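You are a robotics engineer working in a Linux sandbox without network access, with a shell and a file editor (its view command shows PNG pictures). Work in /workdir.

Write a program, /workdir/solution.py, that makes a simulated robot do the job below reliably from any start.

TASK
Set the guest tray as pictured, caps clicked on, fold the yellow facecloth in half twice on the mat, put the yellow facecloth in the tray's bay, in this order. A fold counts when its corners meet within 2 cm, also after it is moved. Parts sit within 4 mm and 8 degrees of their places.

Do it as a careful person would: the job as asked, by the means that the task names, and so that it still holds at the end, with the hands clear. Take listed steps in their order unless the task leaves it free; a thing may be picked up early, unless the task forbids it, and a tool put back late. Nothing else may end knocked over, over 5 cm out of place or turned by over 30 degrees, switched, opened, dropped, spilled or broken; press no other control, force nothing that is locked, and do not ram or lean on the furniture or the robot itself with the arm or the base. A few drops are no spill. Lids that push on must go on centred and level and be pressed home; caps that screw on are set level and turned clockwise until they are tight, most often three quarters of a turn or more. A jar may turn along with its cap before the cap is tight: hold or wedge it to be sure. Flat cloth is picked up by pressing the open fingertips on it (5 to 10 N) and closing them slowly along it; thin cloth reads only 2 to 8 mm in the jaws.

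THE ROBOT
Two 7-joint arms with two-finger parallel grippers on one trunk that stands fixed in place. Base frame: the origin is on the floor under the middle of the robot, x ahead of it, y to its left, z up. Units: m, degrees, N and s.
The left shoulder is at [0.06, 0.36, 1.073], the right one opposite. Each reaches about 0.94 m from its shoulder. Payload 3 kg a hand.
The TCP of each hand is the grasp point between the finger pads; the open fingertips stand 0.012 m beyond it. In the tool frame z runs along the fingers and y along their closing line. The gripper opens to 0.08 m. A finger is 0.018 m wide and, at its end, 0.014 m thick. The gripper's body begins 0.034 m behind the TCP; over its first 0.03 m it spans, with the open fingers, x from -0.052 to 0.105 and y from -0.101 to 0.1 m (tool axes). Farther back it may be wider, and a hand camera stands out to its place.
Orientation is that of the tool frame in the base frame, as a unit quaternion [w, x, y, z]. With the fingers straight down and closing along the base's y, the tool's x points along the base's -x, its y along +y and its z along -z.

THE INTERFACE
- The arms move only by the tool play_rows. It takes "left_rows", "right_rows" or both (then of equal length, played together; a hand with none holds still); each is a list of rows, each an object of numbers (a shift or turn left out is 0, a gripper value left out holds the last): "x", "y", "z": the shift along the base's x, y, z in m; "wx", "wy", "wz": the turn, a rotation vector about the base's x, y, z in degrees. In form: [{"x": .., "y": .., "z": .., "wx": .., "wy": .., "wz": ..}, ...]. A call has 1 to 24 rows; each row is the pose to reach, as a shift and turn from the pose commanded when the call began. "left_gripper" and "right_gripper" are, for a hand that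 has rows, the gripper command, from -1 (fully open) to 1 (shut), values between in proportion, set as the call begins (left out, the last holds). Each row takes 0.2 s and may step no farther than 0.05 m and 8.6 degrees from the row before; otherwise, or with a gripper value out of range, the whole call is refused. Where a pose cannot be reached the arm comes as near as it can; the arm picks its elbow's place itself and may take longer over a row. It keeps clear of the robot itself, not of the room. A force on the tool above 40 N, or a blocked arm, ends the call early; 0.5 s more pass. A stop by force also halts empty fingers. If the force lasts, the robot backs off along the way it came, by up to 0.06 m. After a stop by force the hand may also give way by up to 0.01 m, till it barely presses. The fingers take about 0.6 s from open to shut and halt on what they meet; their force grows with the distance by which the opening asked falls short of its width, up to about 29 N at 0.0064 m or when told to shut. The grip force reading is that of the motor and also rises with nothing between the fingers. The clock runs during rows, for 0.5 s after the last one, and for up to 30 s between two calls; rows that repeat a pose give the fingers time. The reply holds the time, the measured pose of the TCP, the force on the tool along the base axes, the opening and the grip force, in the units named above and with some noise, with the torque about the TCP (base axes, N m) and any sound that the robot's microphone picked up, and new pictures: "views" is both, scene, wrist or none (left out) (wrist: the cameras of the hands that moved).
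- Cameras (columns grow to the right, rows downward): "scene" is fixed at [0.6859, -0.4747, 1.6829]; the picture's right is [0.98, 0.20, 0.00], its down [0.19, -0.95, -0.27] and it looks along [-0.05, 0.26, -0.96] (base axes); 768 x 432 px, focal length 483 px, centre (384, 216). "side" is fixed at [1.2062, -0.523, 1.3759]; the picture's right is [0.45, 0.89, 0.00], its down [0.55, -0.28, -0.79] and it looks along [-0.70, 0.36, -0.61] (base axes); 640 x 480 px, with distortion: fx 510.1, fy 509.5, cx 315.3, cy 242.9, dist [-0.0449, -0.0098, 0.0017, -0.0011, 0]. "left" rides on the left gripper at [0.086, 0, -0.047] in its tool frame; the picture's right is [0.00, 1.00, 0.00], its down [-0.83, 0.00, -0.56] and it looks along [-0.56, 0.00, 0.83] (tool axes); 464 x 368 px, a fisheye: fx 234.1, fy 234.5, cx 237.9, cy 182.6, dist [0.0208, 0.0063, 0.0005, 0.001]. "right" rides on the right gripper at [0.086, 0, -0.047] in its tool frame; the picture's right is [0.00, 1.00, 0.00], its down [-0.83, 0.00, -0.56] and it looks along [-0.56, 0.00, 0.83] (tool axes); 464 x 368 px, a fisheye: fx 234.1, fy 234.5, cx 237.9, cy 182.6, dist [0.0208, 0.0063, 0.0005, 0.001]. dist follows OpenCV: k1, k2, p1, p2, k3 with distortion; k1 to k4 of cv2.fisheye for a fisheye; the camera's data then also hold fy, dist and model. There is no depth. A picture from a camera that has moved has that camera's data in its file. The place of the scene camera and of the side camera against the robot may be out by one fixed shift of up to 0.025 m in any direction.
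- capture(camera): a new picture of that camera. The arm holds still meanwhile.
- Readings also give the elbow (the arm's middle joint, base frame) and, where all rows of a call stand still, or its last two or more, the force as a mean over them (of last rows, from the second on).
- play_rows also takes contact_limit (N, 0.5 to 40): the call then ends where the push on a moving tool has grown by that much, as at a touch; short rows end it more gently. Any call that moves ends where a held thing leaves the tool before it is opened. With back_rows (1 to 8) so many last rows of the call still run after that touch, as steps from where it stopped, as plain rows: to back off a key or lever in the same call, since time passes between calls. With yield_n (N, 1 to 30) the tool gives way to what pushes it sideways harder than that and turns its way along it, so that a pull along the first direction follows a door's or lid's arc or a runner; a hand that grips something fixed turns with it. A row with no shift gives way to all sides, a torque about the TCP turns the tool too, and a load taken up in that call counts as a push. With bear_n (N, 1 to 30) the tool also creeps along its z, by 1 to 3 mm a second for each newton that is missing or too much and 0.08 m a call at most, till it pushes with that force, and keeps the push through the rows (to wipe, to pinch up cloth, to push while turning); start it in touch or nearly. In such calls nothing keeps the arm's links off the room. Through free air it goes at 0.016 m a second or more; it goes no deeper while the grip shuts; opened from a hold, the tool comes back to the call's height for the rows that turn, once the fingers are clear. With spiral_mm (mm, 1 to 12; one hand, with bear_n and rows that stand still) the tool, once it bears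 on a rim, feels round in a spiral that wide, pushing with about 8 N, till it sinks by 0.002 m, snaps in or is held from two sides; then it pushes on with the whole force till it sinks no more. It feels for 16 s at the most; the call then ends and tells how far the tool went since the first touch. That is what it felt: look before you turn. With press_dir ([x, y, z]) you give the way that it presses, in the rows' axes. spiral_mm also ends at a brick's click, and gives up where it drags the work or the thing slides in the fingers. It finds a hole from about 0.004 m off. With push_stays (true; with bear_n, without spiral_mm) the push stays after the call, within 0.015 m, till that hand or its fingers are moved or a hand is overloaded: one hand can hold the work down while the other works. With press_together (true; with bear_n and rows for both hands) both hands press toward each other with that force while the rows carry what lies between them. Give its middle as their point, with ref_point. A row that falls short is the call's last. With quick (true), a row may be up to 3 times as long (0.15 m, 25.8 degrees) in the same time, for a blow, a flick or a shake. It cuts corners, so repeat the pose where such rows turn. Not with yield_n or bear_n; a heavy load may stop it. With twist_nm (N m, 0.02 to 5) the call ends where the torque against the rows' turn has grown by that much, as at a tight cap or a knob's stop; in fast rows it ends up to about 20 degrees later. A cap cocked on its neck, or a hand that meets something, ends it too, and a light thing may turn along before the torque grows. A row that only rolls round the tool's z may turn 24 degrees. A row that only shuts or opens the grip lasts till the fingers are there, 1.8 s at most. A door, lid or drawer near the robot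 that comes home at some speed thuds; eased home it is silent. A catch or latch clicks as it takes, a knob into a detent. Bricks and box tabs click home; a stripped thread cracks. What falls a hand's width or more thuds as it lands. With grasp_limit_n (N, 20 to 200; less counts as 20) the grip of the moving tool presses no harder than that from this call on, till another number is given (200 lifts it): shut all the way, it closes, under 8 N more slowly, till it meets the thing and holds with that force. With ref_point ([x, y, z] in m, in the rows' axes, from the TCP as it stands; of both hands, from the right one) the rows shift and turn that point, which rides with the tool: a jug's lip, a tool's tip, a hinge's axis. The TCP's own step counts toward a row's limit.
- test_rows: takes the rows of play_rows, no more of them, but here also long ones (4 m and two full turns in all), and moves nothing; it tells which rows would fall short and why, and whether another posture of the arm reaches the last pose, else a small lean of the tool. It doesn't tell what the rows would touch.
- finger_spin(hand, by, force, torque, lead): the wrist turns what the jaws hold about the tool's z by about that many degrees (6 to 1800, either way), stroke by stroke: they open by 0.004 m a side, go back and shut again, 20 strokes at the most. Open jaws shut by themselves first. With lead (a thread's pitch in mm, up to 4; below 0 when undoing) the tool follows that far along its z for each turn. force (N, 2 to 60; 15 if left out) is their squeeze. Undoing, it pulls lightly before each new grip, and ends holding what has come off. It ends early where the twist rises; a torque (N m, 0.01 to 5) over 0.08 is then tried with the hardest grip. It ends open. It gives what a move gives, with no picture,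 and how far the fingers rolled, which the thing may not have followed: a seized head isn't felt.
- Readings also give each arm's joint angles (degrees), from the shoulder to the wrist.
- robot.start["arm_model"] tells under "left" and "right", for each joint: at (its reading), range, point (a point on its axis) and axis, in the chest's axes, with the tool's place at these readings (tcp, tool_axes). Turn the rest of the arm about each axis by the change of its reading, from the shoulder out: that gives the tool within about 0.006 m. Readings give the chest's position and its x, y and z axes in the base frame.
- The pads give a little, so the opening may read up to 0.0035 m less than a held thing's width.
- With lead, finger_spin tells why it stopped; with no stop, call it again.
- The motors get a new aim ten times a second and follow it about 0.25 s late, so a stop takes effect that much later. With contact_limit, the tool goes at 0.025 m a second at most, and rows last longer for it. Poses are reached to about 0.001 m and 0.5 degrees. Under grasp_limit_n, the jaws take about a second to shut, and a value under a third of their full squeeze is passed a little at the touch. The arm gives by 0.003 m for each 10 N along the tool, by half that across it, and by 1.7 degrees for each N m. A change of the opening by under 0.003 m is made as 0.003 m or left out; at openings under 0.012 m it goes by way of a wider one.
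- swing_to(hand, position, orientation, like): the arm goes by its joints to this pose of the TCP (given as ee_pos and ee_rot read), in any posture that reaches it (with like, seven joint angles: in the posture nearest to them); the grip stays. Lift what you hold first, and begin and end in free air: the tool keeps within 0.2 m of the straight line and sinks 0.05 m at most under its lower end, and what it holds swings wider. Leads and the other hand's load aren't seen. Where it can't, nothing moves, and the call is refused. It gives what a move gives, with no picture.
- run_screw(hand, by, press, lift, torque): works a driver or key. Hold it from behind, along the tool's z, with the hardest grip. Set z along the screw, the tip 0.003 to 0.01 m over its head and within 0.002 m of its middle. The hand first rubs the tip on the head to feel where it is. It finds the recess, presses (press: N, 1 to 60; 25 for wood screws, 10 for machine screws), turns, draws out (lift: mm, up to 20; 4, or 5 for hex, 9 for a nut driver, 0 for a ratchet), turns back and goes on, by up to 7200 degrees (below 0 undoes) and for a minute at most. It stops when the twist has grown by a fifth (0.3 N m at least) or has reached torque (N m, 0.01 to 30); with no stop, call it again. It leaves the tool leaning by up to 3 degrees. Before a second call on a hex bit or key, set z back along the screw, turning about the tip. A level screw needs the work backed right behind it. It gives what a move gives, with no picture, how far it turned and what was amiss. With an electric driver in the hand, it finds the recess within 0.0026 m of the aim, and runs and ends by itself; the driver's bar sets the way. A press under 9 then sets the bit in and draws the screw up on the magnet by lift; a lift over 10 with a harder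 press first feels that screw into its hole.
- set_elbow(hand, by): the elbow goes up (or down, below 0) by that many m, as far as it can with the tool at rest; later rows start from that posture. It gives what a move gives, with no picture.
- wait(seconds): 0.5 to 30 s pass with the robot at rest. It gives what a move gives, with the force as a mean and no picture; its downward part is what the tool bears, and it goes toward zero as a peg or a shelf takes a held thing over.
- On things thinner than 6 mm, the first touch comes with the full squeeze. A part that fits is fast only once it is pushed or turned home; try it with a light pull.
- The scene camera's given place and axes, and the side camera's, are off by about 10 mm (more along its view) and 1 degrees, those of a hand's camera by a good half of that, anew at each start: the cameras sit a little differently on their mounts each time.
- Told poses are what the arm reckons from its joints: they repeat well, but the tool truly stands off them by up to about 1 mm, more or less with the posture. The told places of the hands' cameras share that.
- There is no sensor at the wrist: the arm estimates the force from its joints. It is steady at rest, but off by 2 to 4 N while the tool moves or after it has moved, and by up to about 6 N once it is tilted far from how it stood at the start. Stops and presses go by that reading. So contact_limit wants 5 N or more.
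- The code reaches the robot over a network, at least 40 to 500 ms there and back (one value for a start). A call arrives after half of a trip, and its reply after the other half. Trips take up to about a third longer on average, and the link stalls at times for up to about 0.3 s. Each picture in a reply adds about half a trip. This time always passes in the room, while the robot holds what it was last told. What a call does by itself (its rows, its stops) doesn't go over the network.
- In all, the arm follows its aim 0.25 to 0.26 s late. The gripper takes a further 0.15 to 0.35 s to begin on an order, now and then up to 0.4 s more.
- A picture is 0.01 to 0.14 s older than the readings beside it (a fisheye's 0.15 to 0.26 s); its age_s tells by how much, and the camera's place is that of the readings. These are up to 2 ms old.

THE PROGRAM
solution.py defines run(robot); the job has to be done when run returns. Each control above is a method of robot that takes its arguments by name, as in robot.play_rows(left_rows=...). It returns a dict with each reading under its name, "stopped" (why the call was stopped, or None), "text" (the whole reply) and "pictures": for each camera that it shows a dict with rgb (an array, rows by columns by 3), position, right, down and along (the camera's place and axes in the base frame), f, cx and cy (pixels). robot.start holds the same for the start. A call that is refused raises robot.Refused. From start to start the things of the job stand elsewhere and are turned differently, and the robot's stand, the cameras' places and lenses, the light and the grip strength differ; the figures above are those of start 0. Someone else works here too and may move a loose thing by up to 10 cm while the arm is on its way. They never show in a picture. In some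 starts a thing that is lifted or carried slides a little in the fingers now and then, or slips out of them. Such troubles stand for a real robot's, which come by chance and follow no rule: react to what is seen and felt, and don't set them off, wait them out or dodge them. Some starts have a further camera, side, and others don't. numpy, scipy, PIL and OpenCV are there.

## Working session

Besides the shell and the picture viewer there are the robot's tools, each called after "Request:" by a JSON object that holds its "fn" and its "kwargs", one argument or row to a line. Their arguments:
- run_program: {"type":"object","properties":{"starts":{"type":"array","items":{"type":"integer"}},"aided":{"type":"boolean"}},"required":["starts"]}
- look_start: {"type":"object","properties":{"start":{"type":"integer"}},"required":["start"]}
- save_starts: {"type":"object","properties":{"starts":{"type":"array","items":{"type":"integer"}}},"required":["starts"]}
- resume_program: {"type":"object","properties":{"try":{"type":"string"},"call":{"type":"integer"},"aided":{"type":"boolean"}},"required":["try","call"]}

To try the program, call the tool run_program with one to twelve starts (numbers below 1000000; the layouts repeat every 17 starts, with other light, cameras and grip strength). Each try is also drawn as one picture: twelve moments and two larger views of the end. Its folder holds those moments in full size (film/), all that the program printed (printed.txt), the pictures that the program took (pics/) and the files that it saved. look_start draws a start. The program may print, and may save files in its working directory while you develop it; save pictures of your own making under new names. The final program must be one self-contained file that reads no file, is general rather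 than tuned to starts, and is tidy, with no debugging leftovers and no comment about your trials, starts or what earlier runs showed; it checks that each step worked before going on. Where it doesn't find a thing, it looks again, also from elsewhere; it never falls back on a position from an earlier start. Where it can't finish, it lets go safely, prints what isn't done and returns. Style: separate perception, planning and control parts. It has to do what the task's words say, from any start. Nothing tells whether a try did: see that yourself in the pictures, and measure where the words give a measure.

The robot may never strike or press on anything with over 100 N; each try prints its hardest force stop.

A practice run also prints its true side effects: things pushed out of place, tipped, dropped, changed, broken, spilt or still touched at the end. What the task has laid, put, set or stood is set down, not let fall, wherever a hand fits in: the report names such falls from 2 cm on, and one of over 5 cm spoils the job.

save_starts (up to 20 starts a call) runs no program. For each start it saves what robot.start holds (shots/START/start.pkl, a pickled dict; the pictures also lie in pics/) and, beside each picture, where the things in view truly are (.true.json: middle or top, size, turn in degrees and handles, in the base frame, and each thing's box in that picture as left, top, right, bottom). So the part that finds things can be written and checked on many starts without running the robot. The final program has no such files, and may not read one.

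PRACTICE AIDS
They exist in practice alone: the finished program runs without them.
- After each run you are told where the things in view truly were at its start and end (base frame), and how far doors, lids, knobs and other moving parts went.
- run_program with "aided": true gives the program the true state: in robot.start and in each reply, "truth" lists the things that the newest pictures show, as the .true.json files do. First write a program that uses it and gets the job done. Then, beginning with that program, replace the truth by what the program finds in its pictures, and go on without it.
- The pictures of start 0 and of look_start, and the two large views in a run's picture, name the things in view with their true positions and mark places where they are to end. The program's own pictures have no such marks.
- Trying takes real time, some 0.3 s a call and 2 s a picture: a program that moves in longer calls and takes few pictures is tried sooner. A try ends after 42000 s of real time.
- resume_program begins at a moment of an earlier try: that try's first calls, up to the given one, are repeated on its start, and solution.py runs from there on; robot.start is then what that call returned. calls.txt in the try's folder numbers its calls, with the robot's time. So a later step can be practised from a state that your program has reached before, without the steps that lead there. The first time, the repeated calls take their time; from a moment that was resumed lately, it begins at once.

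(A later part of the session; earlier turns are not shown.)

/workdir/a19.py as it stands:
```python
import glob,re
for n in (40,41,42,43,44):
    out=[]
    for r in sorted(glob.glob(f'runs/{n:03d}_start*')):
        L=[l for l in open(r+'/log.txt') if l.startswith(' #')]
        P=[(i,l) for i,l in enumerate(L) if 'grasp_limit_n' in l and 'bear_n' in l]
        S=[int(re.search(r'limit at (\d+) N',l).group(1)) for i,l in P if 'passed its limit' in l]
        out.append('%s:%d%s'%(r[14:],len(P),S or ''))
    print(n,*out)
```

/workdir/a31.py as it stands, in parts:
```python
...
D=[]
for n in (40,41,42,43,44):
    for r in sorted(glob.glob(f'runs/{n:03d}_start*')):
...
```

Request:
{"fn": "run_program", "kwargs": {
  "starts": [102,103,104,105,106,107,108,109,110,111,112,113],
  "aided": true
}}

```text
start 102: the program ran to its end; ended at 4358 s after 2017 calls; force stops 7, the hardest at 74 N; side effects: none; picture: runs/045_start102/film.png
truly, at the start (base frame, m): soap dish middle [0.908, -0.235, 0.749], turned -1.0 degrees; soap rest middle [0.868, -0.304, 0.746], turned 9.0 degrees; guest soap middle [0.785, -0.288, 0.749], turned 75.0 degrees; cotton pot middle [0.824, -0.214, 0.763], turned -2.0 degrees; pot lid middle [0.716, -0.33, 0.749], turned -91.0 degrees; shampoo bottle middle [0.661, -0.209, 0.78], turned 4.0 degrees; lotion bottle middle [0.709, -0.258, 0.78], turned 7.0 degrees; shower gel bottle middle [0.71, -0.208, 0.78], turned 11.0 degrees; bath oil bottle middle [0.597, -0.219, 0.78], turned -13.0 degrees; bottle cap middle [0.565, -0.337, 0.748], turned 169.0 degrees; bottle cap middle [0.66, -0.311, 0.748], turned 43.0 degrees; bottle cap middle [0.614, -0.274, 0.748], turned -103.0 degrees; bottle cap middle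 [0.665, -0.265, 0.748], turned 0.0 degrees; yellow facecloth middle [0.431, -0.164, 0.771], its own corners [[0.386, -0.255, 0.753], [0.436, -0.189, 0.746], [0.484, -0.079, 0.812], [0.371, -0.232, 0.766]], 22% lying open; mat top [0.415, -0.164, 0.743], turned 0.0 degrees; tray's bay top [0.685, -0.084, 0.748], turned 0.0 degrees
truly, at the end (base frame, m): soap dish middle [0.816, -0.125, 0.757], turned 0.0 degrees; soap rest middle [0.815, -0.125, 0.758], turned -179.0 degrees; guest soap middle [0.815, -0.125, 0.773], turned 180.0 degrees; cotton pot middle [0.899, -0.125, 0.771], turned 57.0 degrees; pot lid middle [0.899, -0.124, 0.796], turned -46.0 degrees; shampoo bottle middle [0.791, -0.035, 0.788], turned 79.0 degrees; lotion bottle middle [0.832, -0.035, 0.788], turned -54.0 degrees; shower gel bottle middle [0.872, -0.035, 0.788], turned -49.0 degrees; bath oil bottle middle [0.913, -0.035, 0.788], turned -73.0 degrees; bottle cap middle [0.791, -0.035, 0.825], turned 154.0 degrees; bottle cap middle [0.832, -0.035, 0.825], turned -46.0 degrees; bottle cap middle [0.872, -0.035, 0.825], turned -134.0 degrees; bottle cap middle [0.913, -0.035, 0.825], turned -30.0 degrees; yellow facecloth middle [0.693, -0.086, 0.761], its own corners [[0.619, -0.029, 0.76], [0.632, -0.031, 0.769], [0.633, -0.037, 0.751], [0.627, -0.041, 0.754]], 28% lying open; mat top [0.415, -0.164, 0.743], turned 0.0 degrees; tray's bay top [0.683, -0.086, 0.748], turned 0.0 degrees
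The tray is set and the folded facecloth lies in its bay.

start 103: the program ran to its end; ended at 1519 s after 764 calls; force stops 3, the hardest at 40 N; side effects: none; picture: runs/045_start103/film.png
truly, at the start (base frame, m): soap dish middle [0.916, -0.172, 0.749], turned -9.0 degrees; soap rest middle [0.934, -0.256, 0.746], turned -64.0 degrees; guest soap middle [0.855, -0.261, 0.749], turned 109.0 degrees; cotton pot middle [0.837, -0.192, 0.763], turned 2.0 degrees; pot lid middle [0.76, -0.238, 0.749], turned 2.0 degrees; shampoo bottle middle [0.662, -0.165, 0.78], turned 179.0 degrees; lotion bottle middle [0.717, -0.167, 0.78], turned 4.0 degrees; shower gel bottle middle [0.766, -0.16, 0.78], turned -1.0 degrees; bath oil bottle middle [0.61, -0.183, 0.78], turned -10.0 degrees; bottle cap middle [0.611, -0.236, 0.748], turned -6.0 degrees; bottle cap middle [0.612, -0.289, 0.748], turned 44.0 degrees; bottle cap middle [0.661, -0.263, 0.748], turned 104.0 degrees; bottle cap middle [0.676, -0.216, 0.748], turned -1.0 degrees; yellow facecloth middle [0.384, -0.094, 0.77], its own corners [[0.31, -0.173, 0.752], [0.38, -0.127, 0.746], [0.474, -0.008, 0.764], [0.31, -0.131, 0.767]], 23% lying open; mat top [0.415, -0.114, 0.743], turned 0.0 degrees; tray's bay top [0.685, -0.034, 0.748], turned 0.0 degrees
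truly, at the end (base frame, m): soap dish middle [0.817, -0.075, 0.757], turned 0.0 degrees; soap rest middle [0.816, -0.075, 0.758], turned 0.0 degrees; guest soap middle [0.818, -0.074, 0.773], turned -180.0 degrees; cotton pot middle [0.901, -0.075, 0.771], turned 17.0 degrees; pot lid middle [0.9, -0.074, 0.796], turned 32.0 degrees; shampoo bottle middle [0.793, 0.015, 0.788], turned -135.0 degrees; lotion bottle middle [0.834, 0.015, 0.788], turned -43.0 degrees; shower gel bottle middle [0.875, 0.015, 0.788], turned -62.0 degrees; bath oil bottle middle [0.915, 0.015, 0.788], turned -68.0 degrees; bottle cap middle [0.793, 0.015, 0.825], turned -80.0 degrees; bottle cap middle [0.834, 0.015, 0.825], turned 28.0 degrees; bottle cap middle [0.875, 0.015, 0.825], turned 73.0 degrees; bottle cap middle [0.915, 0.015, 0.825], turned -30.0 degrees; yellow facecloth middle [0.696, -0.033, 0.761], its own corners [[0.636, 0.026, 0.751], [0.628, 0.016, 0.757], [0.623, 0.021, 0.763], [0.64, 0.024, 0.768]], 26% lying open; mat top [0.415, -0.114, 0.743], turned 0.0 degrees; tray's bay top [0.684, -0.036, 0.748], turned 0.0 degrees
The tray is set and the folded facecloth lies in its bay.

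start 104: the program ran to its end; ended at 2817 s after 1252 calls; force stops 4, the hardest at 84 N; side effects: none; picture: runs/045_start104/film.png
truly, at the start (base frame, m): soap dish middle [0.933, -0.212, 0.749], turned 1.0 degrees; soap rest middle [0.923, -0.331, 0.746], turned 133.0 degrees; guest soap middle [0.846, -0.291, 0.749], turned 87.0 degrees; cotton pot middle [0.83, -0.217, 0.763], turned -48.0 degrees; pot lid middle [0.756, -0.333, 0.749], turned 65.0 degrees; shampoo bottle middle [0.698, -0.212, 0.78], turned -1.0 degrees; lotion bottle middle [0.731, -0.265, 0.78], turned 115.0 degrees; shower gel bottle middle [0.746, -0.214, 0.78], turned -3.0 degrees; bath oil bottle middle [0.61, -0.211, 0.78], turned 8.0 degrees; bottle cap middle [0.602, -0.348, 0.748], turned 26.0 degrees; bottle cap middle [0.696, -0.342, 0.748], turned -13.0 degrees; bottle cap middle [0.63, -0.276, 0.748], turned 36.0 degrees; bottle cap middle [0.682, -0.286, 0.748], turned 125.0 degrees; yellow facecloth middle [0.457, -0.126, 0.766], its own corners [[0.394, -0.201, 0.753], [0.457, -0.144, 0.746], [0.599, -0.134, 0.766], [0.376, -0.173, 0.761]], 31% lying open; mat top [0.415, -0.164, 0.743], turned 0.0 degrees; tray's bay top [0.685, -0.084, 0.748], turned 0.0 degrees
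truly, at the end (base frame, m): soap dish middle [0.815, -0.125, 0.757], turned -1.0 degrees; soap rest middle [0.815, -0.126, 0.758], turned 179.0 degrees; guest soap middle [0.816, -0.126, 0.773], turned 178.0 degrees; cotton pot middle [0.898, -0.125, 0.771], turned -17.0 degrees; pot lid middle [0.897, -0.125, 0.796], turned 110.0 degrees; shampoo bottle middle [0.79, -0.035, 0.788], turned -84.0 degrees; lotion bottle middle [0.831, -0.034, 0.788], turned 84.0 degrees; shower gel bottle middle [0.873, -0.036, 0.788], turned -78.0 degrees; bath oil bottle middle [0.913, -0.035, 0.788], turned -127.0 degrees; bottle cap middle [0.79, -0.035, 0.825], turned 12.0 degrees; bottle cap middle [0.831, -0.034, 0.825], turned 45.0 degrees; bottle cap middle [0.873, -0.036, 0.825], turned 36.0 degrees; bottle cap middle [0.913, -0.035, 0.825], turned 109.0 degrees; yellow facecloth middle [0.685, -0.083, 0.762], its own corners [[0.608, -0.032, 0.762], [0.619, -0.032, 0.756], [0.616, -0.046, 0.751], [0.622, -0.027, 0.772]], 27% lying open; mat top [0.415, -0.164, 0.743], turned 0.0 degrees; tray's bay top [0.681, -0.085, 0.748], turned 0.0 degrees
The tray is set and the folded facecloth lies in its bay.

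start 105: the program ran to its end; ended at 1378 s after 581 calls; force stops 0; side effects: none; picture: runs/045_start105/film.png
truly, at the start (base frame, m): soap dish middle [0.785, -0.522, 0.749], turned -44.0 degrees; soap rest middle [0.737, -0.594, 0.746], turned -69.0 degrees; guest soap middle [0.668, -0.521, 0.749], turned -111.0 degrees; cotton pot middle [0.701, -0.444, 0.763], turned -42.0 degrees; pot lid middle [0.615, -0.469, 0.749], turned -46.0 degrees; shampoo bottle middle [0.57, -0.332, 0.78], turned -26.0 degrees; lotion bottle middle [0.578, -0.514, 0.78], turned 15.0 degrees; shower gel bottle middle [0.625, -0.381, 0.78], turned 12.0 degrees; bath oil bottle middle [0.543, -0.278, 0.78], turned 112.0 degrees; bottle cap middle [0.546, -0.464, 0.748], turned 38.0 degrees; bottle cap middle [0.556, -0.409, 0.748], turned 10.0 degrees; bottle cap middle [0.523, -0.371, 0.748], turned 15.0 degrees; bottle cap middle [0.453, -0.363, 0.748], turned -175.0 degrees; yellow facecloth middle [0.491, -0.085, 0.767], its own corners [[0.397, -0.123, 0.752], [0.478, -0.105, 0.746], [0.609, -0.163, 0.757], [0.404, -0.081, 0.766]], 29% lying open; mat top [0.46, -0.126, 0.743], turned -45.0 degrees; tray's bay top [0.708, -0.26, 0.748], turned -45.0 degrees
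truly, at the end (base frame, m): soap dish middle [0.773, -0.379, 0.757], turned -44.0 degrees; soap rest middle [0.773, -0.378, 0.758], turned -45.0 degrees; guest soap middle [0.774, -0.379, 0.773], turned -44.0 degrees; cotton pot middle [0.834, -0.437, 0.771], turned -27.0 degrees; pot lid middle [0.834, -0.436, 0.796], turned -16.0 degrees; shampoo bottle middle [0.819, -0.298, 0.788], turned -41.0 degrees; lotion bottle middle [0.849, -0.327, 0.788], turned 121.0 degrees; shower gel bottle middle [0.878, -0.354, 0.788], turned 103.0 degrees; bath oil bottle middle [0.907, -0.383, 0.788], turned -172.0 degrees; bottle cap middle [0.819, -0.298, 0.825], turned 114.0 degrees; bottle cap middle [0.849, -0.327, 0.825], turned 119.0 degrees; bottle cap middle [0.878, -0.354, 0.825], turned 73.0 degrees; bottle cap middle [0.907, -0.383, 0.825], turned -116.0 degrees; yellow facecloth middle [0.703, -0.249, 0.762], its own corners [[0.694, -0.17, 0.758], [0.694, -0.161, 0.751], [0.695, -0.168, 0.776], [0.693, -0.162, 0.763]], 25% lying open; mat top [0.46, -0.126, 0.743], turned -45.0 degrees; tray's bay top [0.706, -0.258, 0.748], turned -44.0 degrees
The tray is set and the folded facecloth lies in its bay.

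start 106: the program ran to its end; ended at 1671 s after 818 calls; force stops 2, the hardest at 58 N; side effects: none; picture: runs/045_start106/film.png
truly, at the start (base frame, m): soap dish middle [0.915, -0.174, 0.749], turned 0.0 degrees; soap rest middle [0.908, -0.259, 0.746], turned 119.0 degrees; guest soap middle [0.837, -0.248, 0.749], turned 80.0 degrees; cotton pot middle [0.768, -0.168, 0.763], turned 1.0 degrees; pot lid middle [0.737, -0.237, 0.749], turned 9.0 degrees; shampoo bottle middle [0.645, -0.156, 0.78], turned 2.0 degrees; lotion bottle middle [0.572, -0.298, 0.78], turned 113.0 degrees; shower gel bottle middle [0.604, -0.216, 0.78], turned -120.0 degrees; bath oil bottle middle [0.582, -0.156, 0.78], turned -2.0 degrees; bottle cap middle [0.698, -0.166, 0.748], turned 46.0 degrees; bottle cap middle [0.668, -0.249, 0.748], turned -61.0 degrees; bottle cap middle [0.757, -0.306, 0.748], turned 89.0 degrees; bottle cap middle [0.713, -0.296, 0.748], turned 23.0 degrees; yellow facecloth middle [0.404, -0.079, 0.766], its own corners [[0.369, -0.172, 0.752], [0.412, -0.103, 0.746], [0.541, -0.04, 0.76], [0.342, -0.142, 0.765]], 29% lying open; mat top [0.415, -0.114, 0.743], turned 0.0 degrees; tray's bay top [0.685, -0.034, 0.748], turned 0.0 degrees
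truly, at the end (base frame, m): soap dish middle [0.815, -0.074, 0.757], turned 0.0 degrees; soap rest middle [0.815, -0.074, 0.758], turned -180.0 degrees; guest soap middle [0.815, -0.074, 0.773], turned 0.0 degrees; cotton pot middle [0.898, -0.073, 0.771], turned 28.0 degrees; pot lid middle [0.898, -0.073, 0.796], turned 36.0 degrees; shampoo bottle middle [0.791, 0.016, 0.788], turned 48.0 degrees; lotion bottle middle [0.832, 0.016, 0.788], turned 68.0 degrees; shower gel bottle middle [0.873, 0.017, 0.788], turned 180.0 degrees; bath oil bottle middle [0.913, 0.018, 0.788], turned -59.0 degrees; bottle cap middle [0.791, 0.016, 0.825], turned 31.0 degrees; bottle cap middle [0.832, 0.016, 0.825], turned -74.0 degrees; bottle cap middle [0.873, 0.017, 0.825], turned -16.0 degrees; bottle cap middle [0.913, 0.018, 0.825], turned 12.0 degrees; yellow facecloth middle [0.683, -0.036, 0.762], its own corners [[0.61, 0.017, 0.759], [0.621, 0.008, 0.769], [0.616, 0.019, 0.754], [0.615, 0.004, 0.757]], 25% lying open; mat top [0.415, -0.114, 0.743], turned 0.0 degrees; tray's bay top [0.682, -0.035, 0.748], turned 0.0 degrees
The tray is set and the folded facecloth lies in its bay.

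start 107: the program ran to its end; ended at 1666 s after 773 calls; force stops 0; side effects: none; picture: runs/045_start107/film.png
truly, at the start (base frame, m): soap dish middle [0.928, -0.237, 0.749], turned -3.0 degrees; soap rest middle [0.92, -0.325, 0.746], turned 112.0 degrees; guest soap middle [0.816, -0.331, 0.749], turned -179.0 degrees; cotton pot middle [0.828, -0.22, 0.763], turned 13.0 degrees; pot lid middle [0.749, -0.285, 0.749], turned -1.0 degrees; shampoo bottle middle [0.607, -0.262, 0.78], turned 10.0 degrees; lotion bottle middle [0.689, -0.276, 0.78], turned -13.0 degrees; shower gel bottle middle [0.701, -0.213, 0.78], turned -26.0 degrees; bath oil bottle middle [0.61, -0.33, 0.78], turned -73.0 degrees; bottle cap middle [0.736, -0.353, 0.748], turned -131.0 degrees; bottle cap middle [0.667, -0.353, 0.748], turned 30.0 degrees; bottle cap middle [0.626, -0.204, 0.748], turned 24.0 degrees; bottle cap middle [0.816, -0.281, 0.748], turned -102.0 degrees; yellow facecloth middle [0.401, -0.178, 0.767], its own corners [[0.374, -0.273, 0.752], [0.408, -0.199, 0.746], [0.527, -0.147, 0.783], [0.346, -0.246, 0.758]], 28% lying open; mat top [0.415, -0.164, 0.743], turned 0.0 degrees; tray's bay top [0.685, -0.084, 0.748], turned 0.0 degrees
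truly, at the end (base frame, m): soap dish middle [0.816, -0.121, 0.757], turned 2.0 degrees; soap rest middle [0.817, -0.122, 0.758], turned -178.0 degrees; guest soap middle [0.816, -0.122, 0.773], turned -178.0 degrees; cotton pot middle [0.899, -0.12, 0.771], turned 44.0 degrees; pot lid middle [0.9, -0.12, 0.796], turned 40.0 degrees; shampoo bottle middle [0.791, -0.032, 0.788], turned 37.0 degrees; lotion bottle middle [0.832, -0.031, 0.788], turned -57.0 degrees; shower gel bottle middle [0.872, -0.03, 0.788], turned -86.0 degrees; bath oil bottle middle [0.912, -0.029, 0.788], turned -128.0 degrees; bottle cap middle [0.791, -0.032, 0.825], turned -142.0 degrees; bottle cap middle [0.832, -0.031, 0.825], turned 16.0 degrees; bottle cap middle [0.872, -0.03, 0.825], turned -22.0 degrees; bottle cap middle [0.912, -0.029, 0.825], turned -132.0 degrees; yellow facecloth middle [0.688, -0.08, 0.761], its own corners [[0.636, -0.019, 0.768], [0.624, -0.028, 0.751], [0.622, -0.026, 0.757], [0.619, -0.021, 0.763]], 27% lying open; mat top [0.415, -0.164, 0.743], turned 0.0 degrees; tray's bay top [0.682, -0.083, 0.748], turned 1.0 degrees
The tray is set and the folded facecloth lies in its bay.

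start 108: the program ran to its end; ended at 865 s after 391 calls; force stops 1, the hardest at 40 N; side effects: none; picture: runs/045_start108/film.png
truly, at the start (base frame, m): soap dish middle [0.778, -0.537, 0.749], turned -50.0 degrees; soap rest middle [0.718, -0.573, 0.746], turned -50.0 degrees; guest soap middle [0.639, -0.544, 0.749], turned -153.0 degrees; cotton pot middle [0.639, -0.454, 0.763], turned -47.0 degrees; pot lid middle [0.578, -0.481, 0.749], turned -44.0 degrees; shampoo bottle middle [0.569, -0.298, 0.78], turned -43.0 degrees; lotion bottle middle [0.495, -0.389, 0.78], turned 110.0 degrees; shower gel bottle middle [0.717, -0.461, 0.78], turned 113.0 degrees; bath oil bottle middle [0.611, -0.343, 0.78], turned -127.0 degrees; bottle cap middle [0.412, -0.349, 0.748], turned -36.0 degrees; bottle cap middle [0.555, -0.433, 0.748], turned 37.0 degrees; bottle cap middle [0.544, -0.349, 0.748], turned -26.0 degrees; bottle cap middle [0.673, -0.413, 0.748], turned 31.0 degrees; yellow facecloth middle [0.51, -0.127, 0.768], its own corners [[0.41, -0.138, 0.753], [0.494, -0.141, 0.746], [0.622, -0.227, 0.767], [0.418, -0.107, 0.77]], 30% lying open; mat top [0.46, -0.126, 0.743], turned -45.0 degrees; tray's bay top [0.708, -0.26, 0.748], turned -45.0 degrees
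truly, at the end (base frame, m): soap dish middle [0.773, -0.381, 0.757], turned -45.0 degrees; soap rest middle [0.774, -0.381, 0.758], turned -45.0 degrees; guest soap middle [0.772, -0.379, 0.773], turned 135.0 degrees; cotton pot middle [0.832, -0.438, 0.771], turned -32.0 degrees; pot lid middle [0.832, -0.438, 0.796], turned -15.0 degrees; shampoo bottle middle [0.818, -0.299, 0.788], turned -48.0 degrees; lotion bottle middle [0.848, -0.327, 0.788], turned -159.0 degrees; shower gel bottle middle [0.877, -0.356, 0.788], turned -144.0 degrees; bath oil bottle middle [0.905, -0.384, 0.788], turned -37.0 degrees; bottle cap middle [0.818, -0.299, 0.825], turned 25.0 degrees; bottle cap middle [0.848, -0.327, 0.825], turned 178.0 degrees; bottle cap middle [0.877, -0.356, 0.825], turned 33.0 degrees; bottle cap middle [0.905, -0.384, 0.825], turned 107.0 degrees; yellow facecloth middle [0.703, -0.248, 0.762], its own corners [[0.704, -0.169, 0.775], [0.698, -0.159, 0.758], [0.695, -0.169, 0.76], [0.691, -0.168, 0.771]], 26% lying open; mat top [0.46, -0.126, 0.743], turned -45.0 degrees; tray's bay top [0.706, -0.257, 0.748], turned -45.0 degrees
The tray is set and the folded facecloth lies in its bay.

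start 109: the program ran to its end; ended at 2694 s after 1251 calls; force stops 5, the hardest at 82 N; side effects: none; picture: runs/045_start109/film.png
truly, at the start (base frame, m): soap dish middle [0.927, -0.186, 0.749], turned 8.0 degrees; soap rest middle [0.918, -0.256, 0.746], turned -8.0 degrees; guest soap middle [0.831, -0.278, 0.749], turned 89.0 degrees; cotton pot middle [0.83, -0.194, 0.763], turned -12.0 degrees; pot lid middle [0.742, -0.232, 0.749], turned -174.0 degrees; shampoo bottle middle [0.645, -0.166, 0.78], turned 20.0 degrees; lotion bottle middle [0.734, -0.159, 0.78], turned 1.0 degrees; shower gel bottle middle [0.913, -0.318, 0.78], turned 134.0 degrees; bath oil bottle middle [0.587, -0.2, 0.78], turned -5.0 degrees; bottle cap middle [0.637, -0.233, 0.748], turned 42.0 degrees; bottle cap middle [0.742, -0.301, 0.748], turned 41.0 degrees; bottle cap middle [0.556, -0.288, 0.748], turned -52.0 degrees; bottle cap middle [0.686, -0.263, 0.748], turned 98.0 degrees; yellow facecloth middle [0.416, -0.127, 0.766], its own corners [[0.391, -0.224, 0.754], [0.424, -0.148, 0.746], [0.547, -0.079, 0.774], [0.363, -0.201, 0.757]], 30% lying open; mat top [0.415, -0.114, 0.743], turned 0.0 degrees; tray's bay top [0.685, -0.034, 0.748], turned 0.0 degrees
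truly, at the end (base frame, m): soap dish middle [0.815, -0.073, 0.757], turned 180.0 degrees; soap rest middle [0.814, -0.074, 0.758], turned 0.0 degrees; guest soap middle [0.815, -0.074, 0.773], turned 180.0 degrees; cotton pot middle [0.898, -0.072, 0.771], turned 17.0 degrees; pot lid middle [0.898, -0.073, 0.796], turned -144.0 degrees; shampoo bottle middle [0.791, 0.017, 0.788], turned 49.0 degrees; lotion bottle middle [0.832, 0.018, 0.788], turned -61.0 degrees; shower gel bottle middle [0.872, 0.018, 0.788], turned 45.0 degrees; bath oil bottle middle [0.913, 0.018, 0.788], turned -63.0 degrees; bottle cap middle [0.791, 0.017, 0.825], turned 57.0 degrees; bottle cap middle [0.832, 0.018, 0.825], turned 22.0 degrees; bottle cap middle [0.872, 0.018, 0.825], turned -78.0 degrees; bottle cap middle [0.913, 0.018, 0.825], turned 69.0 degrees; yellow facecloth middle [0.691, -0.033, 0.761], its own corners [[0.63, 0.026, 0.752], [0.625, 0.017, 0.755], [0.619, 0.02, 0.766], [0.635, 0.023, 0.769]], 26% lying open; mat top [0.415, -0.114, 0.743], turned 0.0 degrees; tray's bay top [0.682, -0.034, 0.748], turned 0.0 degrees
The tray is set and the folded facecloth lies in its bay.

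start 110: the program ran to its end; ended at 1035 s after 497 calls; force stops 1, the hardest at 40 N; side effects: none; picture: runs/045_start110/film.png
truly, at the start (base frame, m): soap dish middle [0.907, -0.134, 0.749], turned -1.0 degrees; soap rest middle [0.908, -0.224, 0.746], turned -84.0 degrees; guest soap middle [0.831, -0.225, 0.749], turned 119.0 degrees; cotton pot middle [0.804, -0.12, 0.763], turned 24.0 degrees; pot lid middle [0.732, -0.173, 0.749], turned 171.0 degrees; shampoo bottle middle [0.645, -0.113, 0.78], turned 8.0 degrees; lotion bottle middle [0.742, -0.108, 0.78], turned 13.0 degrees; shower gel bottle middle [0.741, -0.242, 0.78], turned -7.0 degrees; bath oil bottle middle [0.595, -0.103, 0.78], turned 1.0 degrees; bottle cap middle [0.583, -0.243, 0.748], turned 132.0 degrees; bottle cap middle [0.668, -0.178, 0.748], turned -15.0 degrees; bottle cap middle [0.584, -0.17, 0.748], turned 151.0 degrees; bottle cap middle [0.67, -0.232, 0.748], turned -81.0 degrees; yellow facecloth middle [0.386, -0.041, 0.765], its own corners [[0.3, -0.092, 0.752], [0.378, -0.061, 0.746], [0.521, -0.095, 0.764], [0.295, -0.06, 0.759]], 31% lying open; mat top [0.415, -0.064, 0.743], turned 0.0 degrees; tray's bay top [0.685, 0.016, 0.748], turned 0.0 degrees
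truly, at the end (base frame, m): soap dish middle [0.816, -0.023, 0.757], turned 0.0 degrees; soap rest middle [0.817, -0.022, 0.758], turned 0.0 degrees; guest soap middle [0.816, -0.023, 0.773], turned 180.0 degrees; cotton pot middle [0.899, -0.022, 0.771], turned 45.0 degrees; pot lid middle [0.899, -0.023, 0.796], turned -159.0 degrees; shampoo bottle middle [0.792, 0.068, 0.788], turned 69.0 degrees; lotion bottle middle [0.832, 0.068, 0.788], turned 163.0 degrees; shower gel bottle middle [0.873, 0.067, 0.788], turned -68.0 degrees; bath oil bottle middle [0.914, 0.068, 0.788], turned -120.0 degrees; bottle cap middle [0.792, 0.068, 0.825], turned -87.0 degrees; bottle cap middle [0.832, 0.068, 0.825], turned -29.0 degrees; bottle cap middle [0.873, 0.067, 0.825], turned 120.0 degrees; bottle cap middle [0.914, 0.068, 0.825], turned -113.0 degrees; yellow facecloth middle [0.678, 0.024, 0.762], its own corners [[0.618, 0.081, 0.765], [0.617, 0.078, 0.759], [0.616, 0.088, 0.751], [0.62, 0.082, 0.772]], 26% lying open; mat top [0.415, -0.064, 0.743], turned 0.0 degrees; tray's bay top [0.683, 0.017, 0.748], turned 0.0 degrees
The tray is set and the folded facecloth lies in its bay.

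start 111: the program ran to its end; ended at 861 s after 414 calls; force stops 0; side effects: none; picture: runs/045_start111/film.png
truly, at the start (base frame, m): soap dish middle [0.819, -0.462, 0.749], turned -41.0 degrees; soap rest middle [0.785, -0.536, 0.746], turned -25.0 degrees; guest soap middle [0.726, -0.433, 0.749], turned 52.0 degrees; cotton pot middle [0.785, -0.378, 0.763], turned -48.0 degrees; pot lid middle [0.67, -0.383, 0.749], turned -51.0 degrees; shampoo bottle middle [0.653, -0.245, 0.78], turned -59.0 degrees; lotion bottle middle [0.612, -0.344, 0.78], turned -114.0 degrees; shower gel bottle middle [0.699, -0.278, 0.78], turned -42.0 degrees; bath oil bottle middle [0.658, -0.312, 0.78], turned -54.0 degrees; bottle cap middle [0.58, -0.289, 0.748], turned -26.0 degrees; bottle cap middle [0.523, -0.321, 0.748], turned -112.0 degrees; bottle cap middle [0.562, -0.364, 0.748], turned -154.0 degrees; bottle cap middle [0.683, -0.472, 0.748], turned 129.0 degrees; yellow facecloth middle [0.478, -0.055, 0.765], its own corners [[0.387, -0.092, 0.755], [0.467, -0.075, 0.746], [0.606, -0.125, 0.758], [0.385, -0.063, 0.759]], 32% lying open; mat top [0.531, -0.056, 0.743], turned -45.0 degrees; tray's bay top [0.778, -0.19, 0.748], turned -45.0 degrees
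truly, at the end (base frame, m): soap dish middle [0.841, -0.312, 0.757], turned -45.0 degrees; soap rest middle [0.841, -0.313, 0.758], turned -45.0 degrees; guest soap middle [0.84, -0.31, 0.773], turned 134.0 degrees; cotton pot middle [0.899, -0.369, 0.771], turned -50.0 degrees; pot lid middle [0.899, -0.368, 0.796], turned -37.0 degrees; shampoo bottle middle [0.888, -0.23, 0.788], turned -89.0 degrees; lotion bottle middle [0.917, -0.259, 0.788], turned -24.0 degrees; shower gel bottle middle [0.945, -0.288, 0.788], turned 48.0 degrees; bath oil bottle middle [0.974, -0.316, 0.788], turned 36.0 degrees; bottle cap middle [0.888, -0.23, 0.825], turned 20.0 degrees; bottle cap middle [0.917, -0.259, 0.825], turned -95.0 degrees; bottle cap middle [0.945, -0.288, 0.825], turned -94.0 degrees; bottle cap middle [0.974, -0.316, 0.825], turned -153.0 degrees; yellow facecloth middle [0.778, -0.19, 0.762], its own corners [[0.765, -0.1, 0.761], [0.763, -0.111, 0.757], [0.766, -0.104, 0.751], [0.769, -0.115, 0.78]], 25% lying open; mat top [0.531, -0.056, 0.743], turned -45.0 degrees; tray's bay top [0.775, -0.188, 0.748], turned -45.0 degrees
The tray is set and the folded facecloth lies in its bay.

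start 112: the program ran to its end; ended at 1104 s after 527 calls; force stops 0; side effects: none; picture: runs/045_start112/film.png
truly, at the start (base frame, m): soap dish middle [0.785, -0.54, 0.749], turned -28.0 degrees; soap rest middle [0.709, -0.569, 0.746], turned -51.0 degrees; guest soap middle [0.65, -0.53, 0.749], turned 49.0 degrees; cotton pot middle [0.708, -0.468, 0.763], turned -50.0 degrees; pot lid middle [0.607, -0.436, 0.749], turned -140.0 degrees; shampoo bottle middle [0.671, -0.412, 0.78], turned -172.0 degrees; lotion bottle middle [0.589, -0.36, 0.78], turned 161.0 degrees; shower gel bottle middle [0.526, -0.41, 0.78], turned 56.0 degrees; bath oil bottle middle [0.522, -0.312, 0.78], turned -43.0 degrees; bottle cap middle [0.497, -0.358, 0.748], turned -68.0 degrees; bottle cap middle [0.464, -0.403, 0.748], turned -127.0 degrees; bottle cap middle [0.583, -0.492, 0.748], turned -13.0 degrees; bottle cap middle [0.433, -0.373, 0.748], turned 131.0 degrees; yellow facecloth middle [0.483, -0.068, 0.77], its own corners [[0.386, -0.066, 0.753], [0.464, -0.079, 0.746], [0.552, -0.185, 0.766], [0.406, -0.038, 0.755]], 27% lying open; mat top [0.46, -0.126, 0.743], turned -45.0 degrees; tray's bay top [0.708, -0.26, 0.748], turned -45.0 degrees
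truly, at the end (base frame, m): soap dish middle [0.773, -0.382, 0.757], turned -45.0 degrees; soap rest middle [0.773, -0.383, 0.758], turned -45.0 degrees; guest soap middle [0.772, -0.381, 0.773], turned 135.0 degrees; cotton pot middle [0.832, -0.438, 0.771], turned -36.0 degrees; pot lid middle [0.832, -0.438, 0.796], turned -109.0 degrees; shampoo bottle middle [0.819, -0.3, 0.788], turned -169.0 degrees; lotion bottle middle [0.847, -0.328, 0.788], turned -108.0 degrees; shower gel bottle middle [0.877, -0.357, 0.788], turned 146.0 degrees; bath oil bottle middle [0.906, -0.385, 0.788], turned 55.0 degrees; bottle cap middle [0.819, -0.3, 0.825], turned -8.0 degrees; bottle cap middle [0.847, -0.328, 0.825], turned -22.0 degrees; bottle cap middle [0.877, -0.357, 0.825], turned 62.0 degrees; bottle cap middle [0.906, -0.385, 0.825], turned -170.0 degrees; yellow facecloth middle [0.705, -0.252, 0.762], its own corners [[0.704, -0.169, 0.773], [0.697, -0.163, 0.76], [0.706, -0.176, 0.757], [0.695, -0.164, 0.751]], 26% lying open; mat top [0.46, -0.126, 0.743], turned -45.0 degrees; tray's bay top [0.706, -0.259, 0.748], turned -45.0 degrees
The tray is set and the folded facecloth lies in its bay.

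start 113: the program ran to its end; ended at 1404 s after 651 calls; force stops 0; side effects: none; picture: runs/045_start113/film.png
truly, at the start (base frame, m): soap dish middle [0.851, -0.455, 0.749], turned -37.0 degrees; soap rest middle [0.797, -0.507, 0.746], turned -47.0 degrees; guest soap middle [0.683, -0.457, 0.749], turned 61.0 degrees; cotton pot middle [0.756, -0.42, 0.763], turned -57.0 degrees; pot lid middle [0.637, -0.379, 0.749], turned -46.0 degrees; shampoo bottle middle [0.665, -0.256, 0.78], turned -45.0 degrees; lotion bottle middle [0.798, -0.611, 0.78], turned 15.0 degrees; shower gel bottle middle [0.569, -0.34, 0.78], turned -176.0 degrees; bath oil bottle middle [0.629, -0.209, 0.78], turned -49.0 degrees; bottle cap middle [0.716, -0.359, 0.748], turned -64.0 degrees; bottle cap middle [0.603, -0.293, 0.748], turned -65.0 degrees; bottle cap middle [0.513, -0.286, 0.748], turned 51.0 degrees; bottle cap middle [0.7, -0.286, 0.748], turned 129.0 degrees; yellow facecloth middle [0.555, -0.036, 0.767], its own corners [[0.457, -0.011, 0.753], [0.535, -0.047, 0.746], [0.598, -0.161, 0.779], [0.483, 0.016, 0.757]], 27% lying open; mat top [0.531, -0.056, 0.743], turned -45.0 degrees; tray's bay top [0.778, -0.19, 0.748], turned -45.0 degrees
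truly, at the end (base frame, m): soap dish middle [0.843, -0.308, 0.757], turned -45.0 degrees; soap rest middle [0.844, -0.308, 0.758], turned -44.0 degrees; guest soap middle [0.844, -0.306, 0.773], turned 136.0 degrees; cotton pot middle [0.903, -0.365, 0.771], turned -57.0 degrees; pot lid middle [0.904, -0.365, 0.796], turned -31.0 degrees; shampoo bottle middle [0.89, -0.226, 0.788], turned -45.0 degrees; lotion bottle middle [0.918, -0.255, 0.788], turned 123.0 degrees; shower gel bottle middle [0.947, -0.283, 0.788], turned -84.0 degrees; bath oil bottle middle [0.977, -0.311, 0.788], turned 27.0 degrees; bottle cap middle [0.89, -0.226, 0.825], turned -20.0 degrees; bottle cap middle [0.918, -0.255, 0.825], turned -2.0 degrees; bottle cap middle [0.947, -0.283, 0.825], turned 95.0 degrees; bottle cap middle [0.977, -0.311, 0.825], turned -175.0 degrees; yellow facecloth middle [0.783, -0.192, 0.761], its own corners [[0.762, -0.108, 0.762], [0.775, -0.116, 0.769], [0.775, -0.104, 0.753], [0.767, -0.11, 0.757]], 27% lying open; mat top [0.531, -0.056, 0.743], turned -45.0 degrees; tray's bay top [0.777, -0.185, 0.748], turned -45.0 degrees
The tray is set and the folded facecloth lies in its bay.
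```

```bash
cd /workdir; python lp.py 45 v e | cut -c1-210; sed -i 's/for n in (40,41,42,43,44)/for n in (45,)/' a19.py a31.py; python a19.py; python a31.py | head -1; python ts.py 45 | cut -c1-400
```

```text
102 L6 |1 3,6,5,9=10(10) -1,6,5,9=10(8) |2 6,36,21/1,-4,-6=36(36)  
102 L7 |1 -6,9,15,13=20(21) -5,8,5,11=12(11) |2 7,13,0/5,0,1=13(13)  
102 L7 |1 -4,9,15,14=21(16) |2 9,13,4/3,-6,0=14(14)  
102 L7 |1 9,2,9,6=11(15) -2,4,9,6=11(16) |2 5,9,-6/-1,-7,-2=16(14)  
102 L10 |1 3,9,17,12=21(24) 2,6,6,11=13(15) |2 5,7,-7/-5,-14,-11=16(20)  
102 L5 |1 3,4,8,5=9(11) |2 5,7,-5/-5,-14,-5=16(18)  
102 L4 |1 12,4,23,11=25(26) 2,4,3,7=8(8) |2 5,11,-5/-4,-2,-2=16(15) |3 5,8,-10/-2,-3,-9=19(22)  
102 L8 |1 1,3,3,2=4(13) |2 3,15,-4/-7,-10,-12=19(22)  
102 L13 |1 13,3,32,15=35(36) -2,5,6,12=13(12) |2 5,47,32/0,11,5=48(45)  
102 L4 |1 11,2,12,8=14(11) 3,3,12,8=14(11) |2 4,8,-5/-3,-16,-6=18(16) |3 6,14,1/4,-8,-6=16(17)  -61,81,-70,66
103 L5 |1 -4,10,6,12=13(13) |2 11,12,1/4,-4,0=13(12) |3 3,6,-11/2,-6,-5=17(21)  
103 L5 |1 -5,4,1,10=10(16) |2 5,8,-18/0,1,-11=29(28) 10,15,-7/2,5,-10=27(30)  
103 L5 |1 -5,5,20,11=23(22) -5,5,8,9=12(12) |2 5,8,-7/2,-3,0=15(14) |3 8,13,-4/10,5,2=17(19)  -59,80,-74,66
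104 L4 |1 -5,8,0,15=15(14) |2 7,11,-1/4,4,2=12(14) |3 4,9,-7/4,4,-6=19(23)  
104 L10 |1 3,5,-5,5=7(12) |2 6,8,-6/-6,-5,-13=16(20)  
104 L5 |1 -9,10,2,11=13(20) |2 10,14,-6/9,-4,-2=20(20)  
104 L8 |1 -3,9,14,8=16(15) |2 9,12,-7/4,-6,4=21(21)  
104 L7 |1 29,-6,13,8=30(26) 16,0,13,9=16(18) 16,0,5,7=16(10) |2 1,6,-9/-16,-20,-19=21(16) 5,12,-3/-16,-19,-21=22(14) |3 -5,1,-15/-14,-16,-20=25(20) -3,8,-6/-14,-14,-19=20(17)  -71,80,-74,70
105 L4 |1 -248,2,-235,3=248X  
105 L2 |1 2,9,12,9=15(14) |2 9,18,6/-2,-11,1=22(20)  
105 L4 |1 -7,8,8,10=13(18) |2 9,16,5/5,0,8=16(13) |3 -13,-6,-19/6,1,4=19(21) -6,0,-6/6,1,4=9(11)  -73,62,-69,67
106 L10 |1 17,7,29,15=33(32) 7,5,7,10=12(10) |2 3,11,-4/-7,-12,-11=16(15)  
106 L7 |1 1,5,5,10=11(15) |2 3,13,-3/-1,-7,-6=16(15)  
106 L5 |1 -5,11,16,13=21(17) |2 11,16,7/6,-7,3=18(16) |3 1,6,-5/15,2,11=15(13)  -69,71,-76,66
107 L5 |1 -1,10,17,14=22(21) -2,9,9,13=16(15) |2 3,33,25/-2,2,3=33(30)  
107 L3 |1 5,6,10,12=16(14) |2 6,11,-4/-5,-7,0=17(16) |3 -5,1,-17/-9,-13,-17=24(20) 1,7,-11/-8,-11,-16=19(20)  
107 L5 |1 4,10,10,13=16(18) |2 7,8,-3/-4,-8,2=15(16) 11,13,3/-3,-8,0=15(14) |3 2,5,-12/-2,-7,-9=17(18)  -60,77,-62,68
108 L3 |1 -4,13,3,13=13(16) |2 11,13,4/5,8,8=15(16) |3 -14,-13,-25/8,11,5=25(28) -5,-1,-11/9,11,3=13(14)  -74,57,-75,66
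109 L6 |1 -2,3,6,9=11(13) |2 3,7,-9/1,-3,-1=16(14)  
109 L5 |1 -4,10,14,12=18(23) -4,9,4,11=12(17) |2 7,10,-5/3,0,2=15(16) |3 3,7,-11/6,4,1=18(23) 5,14,-4/7,6,3=18(23)  
109 L4 |1 -2,4,-18,7=19(21) -2,4,-4,12=13(15) |2 4,-4,-7/1,-15,-16=20(27)  
109 L9 |1 -1,7,1,8=8(15) |2 7,11,-7/-1,-2,1=18(18)  
109 L7 |1 1,14,25,17=30(29) 1,11,13,17=21(21) |2 11,15,5/-1,3,7=15(12) |3 -6,-3,-12/10,13,16=20(20)  
109 L4 |1 -3,5,24,10=26(24) -3,5,9,7=11(13) |2 4,10,-5/4,0,6=16(14) |3 5,11,-5/9,6,3=16(18)  -59,82,-78,70
110 L4 |1 -6,0,6,8=10(12) |2 2,0,-7/5,1,7=10(11) |3 -14,-22,-35/11,8,4=35(38) -9,-10,-17/10,7,5=18(18) -1,-2,-4/10,7,6=10(6)  -66,61,-64,69
111 L5 |1 1,10,16,12=20(16) |2 9,14,3/-2,-11,0=18(18) |3 -3,4,-10/7,-2,6=16(15)  -67,73,-72,67
112 L3 |1 -6,6,12,8=14(15) |2 6,17,6/2,-7,3=18(19)  
112 L5 |1 -8,13,8,15=17(20) -4,11,8,15=17(17) |2 12,18,11/2,-3,3=19(17) |3 -17,-7,-17/1,-3,-1=17(20) -16,-5,-13/1,-4,-3=16(16) -16,-1,-10/1,-2,-3=16(13)  -73,62,-65,67
113 L6 |1 -9,15,32,20=38(39) -8,11,17,20=26(22)  
113 L3 |1 -2,9,12,13=18(16) |2 6,66,50/-2,0,1=66(64)  
113 L4 |1 -8,8,18,14=23(20) -8,8,11,13=17(16) |2 5,13,0/8,10,13=16(18) |3 1,6,-8/10,12,9=15(17)  -61,81,-78,70
45 102:96[74, 45, 50, 53] 103:27[40] 104:49[49, 84] 105:16 106:30[58, 48] 107:23 108:7 109:57[71, 82, 40, 77, 40] 110:8 111:9 112:14 113:22
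45 0 2 -120 78 -87 0 0 36 40 | 45 1 1 -113 -151 45 -20 4 5 84 | 45 0 2 -108 88 -53 0 0 14 45 | 45 0 2 -108 90 -59 0 0 9 40 | 45 1 2 -106 -135 48 -10 2 5 77 | 45 1 2 -102 -133 59 -20 5 3 74 | 45 1 2 -87 -148 62 -10 2 8 40 | 45 1 2 -22 -169 66 0 4 4 71 | 45 1 2 -17 -60 128 0 0 3 82 | 45 1 2 37 -172 72 0 3 4 53 | 45 1 2 89 -121 93 0 3 10 49 | 45 1 2 110 -155 89 0 3 4 48 | 
start102  tB:1 pB:18s1 cB:1 oB:1 tC:2 pC:2 cC:2 oC:3 pot~ dish~ dish:2 rest~ rest:10 soap:0(93%,3.1) soap:0(95%,1.1) pot:0 lid:3(41%,1.3)(93%,1.2)
start103  tB:0 pB:1 cB:18s1 oB:1 tC:2 pC:2 cC:3 oC:3 pot~ dish~ dish{stay 33%,1.3}:2 soap~ rest~ rest:10 soap:0(93%,1.2) pot:1 lid:1(39%,1.2)[lost#292](100%,0.9)
start104 [lost#45] tB[lost#89][DROP#89]<tumbled teal bottle 0.9100 [0.232 0.008 0.015] 90> tB~<tumbled teal bottle 0.9300 [0.232 0.008 0.016] 90> tB~<tumbled teal bottle 0.8600 [0.262 0.054 0.015] 90> cB~ oB~ tB~<tumbled teal bottle 0.7700 [ 0.356  0.024 -0.001] 0> tB:0 pB:1 cB:1 oB:1 tC:2 pC:2 cC:2 oC:2 pot~ dish~ dish{stay 34%,1.8}:4s0 rest~[lost#312][DROP#312]<tumbled soap rest 0.9500 [ 0.503 -
start105  tB[lost#75][DROP#75]<tumbled teal bottle 0.7700 [ 0.226 -0.064 -0.002] 0> tB:1 pB:0 cB:1 oB:1 tC:2 pC:3 cC:4 oC:13s2 dish:3 rest~<tumbled soap rest 0.8700 [ 0.511 -0.058 -0.   ] 2> rest:9 soap:1(100%,0.9) pot:1 lid:1(30%,1.9)(97%,1.6)
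start106  tB:17s0 pB:1 cB{stay 27%,0.8}:1 oB:20s1 tC:2 pC:2 cC:2 oC:2 dish~ dish{stay 30%,2.2}:6s1 rest~ rest[moved rest#209] rest:9 soap:1(98%,2.9) soap:0(98%,1.1) pot:0 lid:0(41%,0.6)(90%,1.2)
start107 [lost#45] tB[lost#87][DROP#87]<tumbled teal bottle 0.7700 [0.082 0.04  0.009] 1> tB:0 pB:1 cB:1 oB[lost#141][DROP#141]<tumbled orange bottle 0.7900 [0.199 0.092 0.017] 91> oB~[reach#159][reach#161][reach#162][reach#163]<tumbled orange bottle 0.8100 [ 0.222 -0.087 -0.001] 0> oB:1 tC:2 pC:2 cC:2 oC:3 pot~ dish~ dish{stay 33%,2.5}:5s3 rest~ rest[lost#291][DROP#291]<tumbled soap rest 0.9100 [
start108  tB:1 pB:1 cB:0 oB:1 tC:12s2 pC:2 cC:2 oC:3 dish{stay 33%,2.9}:2 rest:18s10 soap:0(85%,1.4) pot:10s1 lid:1(40%,2.3)(85%,2.0)
start109  tB:0 pB:1 cB~ cB:1 oB:1 tC:2 pC:2 cC:2 oC:3 pot~ dish~ dish{stay 34%,2.1}:2 rest~ rest:9 soap:0(100%,1.4) pot:1 lid:1(30%,1.6){tray 48%}(87%,2.1)
start110  tB:0{tray 49%} pB:1 cB:1{tray 53%} oB[lost#113][DROP#113]<tumbled orange bottle 0.6100 [ 0.219  0.034 -0.001] 1> oB:1{tray 53%} tC<tumbled teal cap 0.8500 [ 0.218 -0.153  0.   ] 4> tC:2 pC:2 cC:2 oC:2 dish~ dish:2 rest~ rest:15s10{tray 54%} soap:0(93%,2.7) soap:0(93%,1.3) pot{stay 34%,1.7}:24s14{tray 54%}:24s14{tray 53%}:24s14 pot<tumbled cotton pot 0.5800 [0.263 0.045 0.002] 2> pot{stay
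start111  tB:17s1 pB:0 cB:17s1 oB:1(94%,2.5) tC:1 pC:2 cC:3 oC:3 dish<tumbled soap dish 0.9800 [ 0.49  -0.083 -0.001] 1> dish:6s0 rest:15s9 soap:0(92%,1.1) pot:1 lid:1(37%,1.3)(93%,2.4)
start112  tB:17s1 pB:1 cB:1 oB:1(90%,2.5) tC:2 pC:2 cC:3 oC:13s3 dish:6s0 rest:9 soap:1(97%,0.3) pot:0 lid:2(25%,3.5)(84%,1.9)
start113  tB:17s0 pB:1 cB:0 oB:1 tC:2 pC:2 cC:2 oC:2 dish:2 rest:10 soap:0(98%,1.3) pot:1 lid:3(35%,1.6)(93%,1.0)
```

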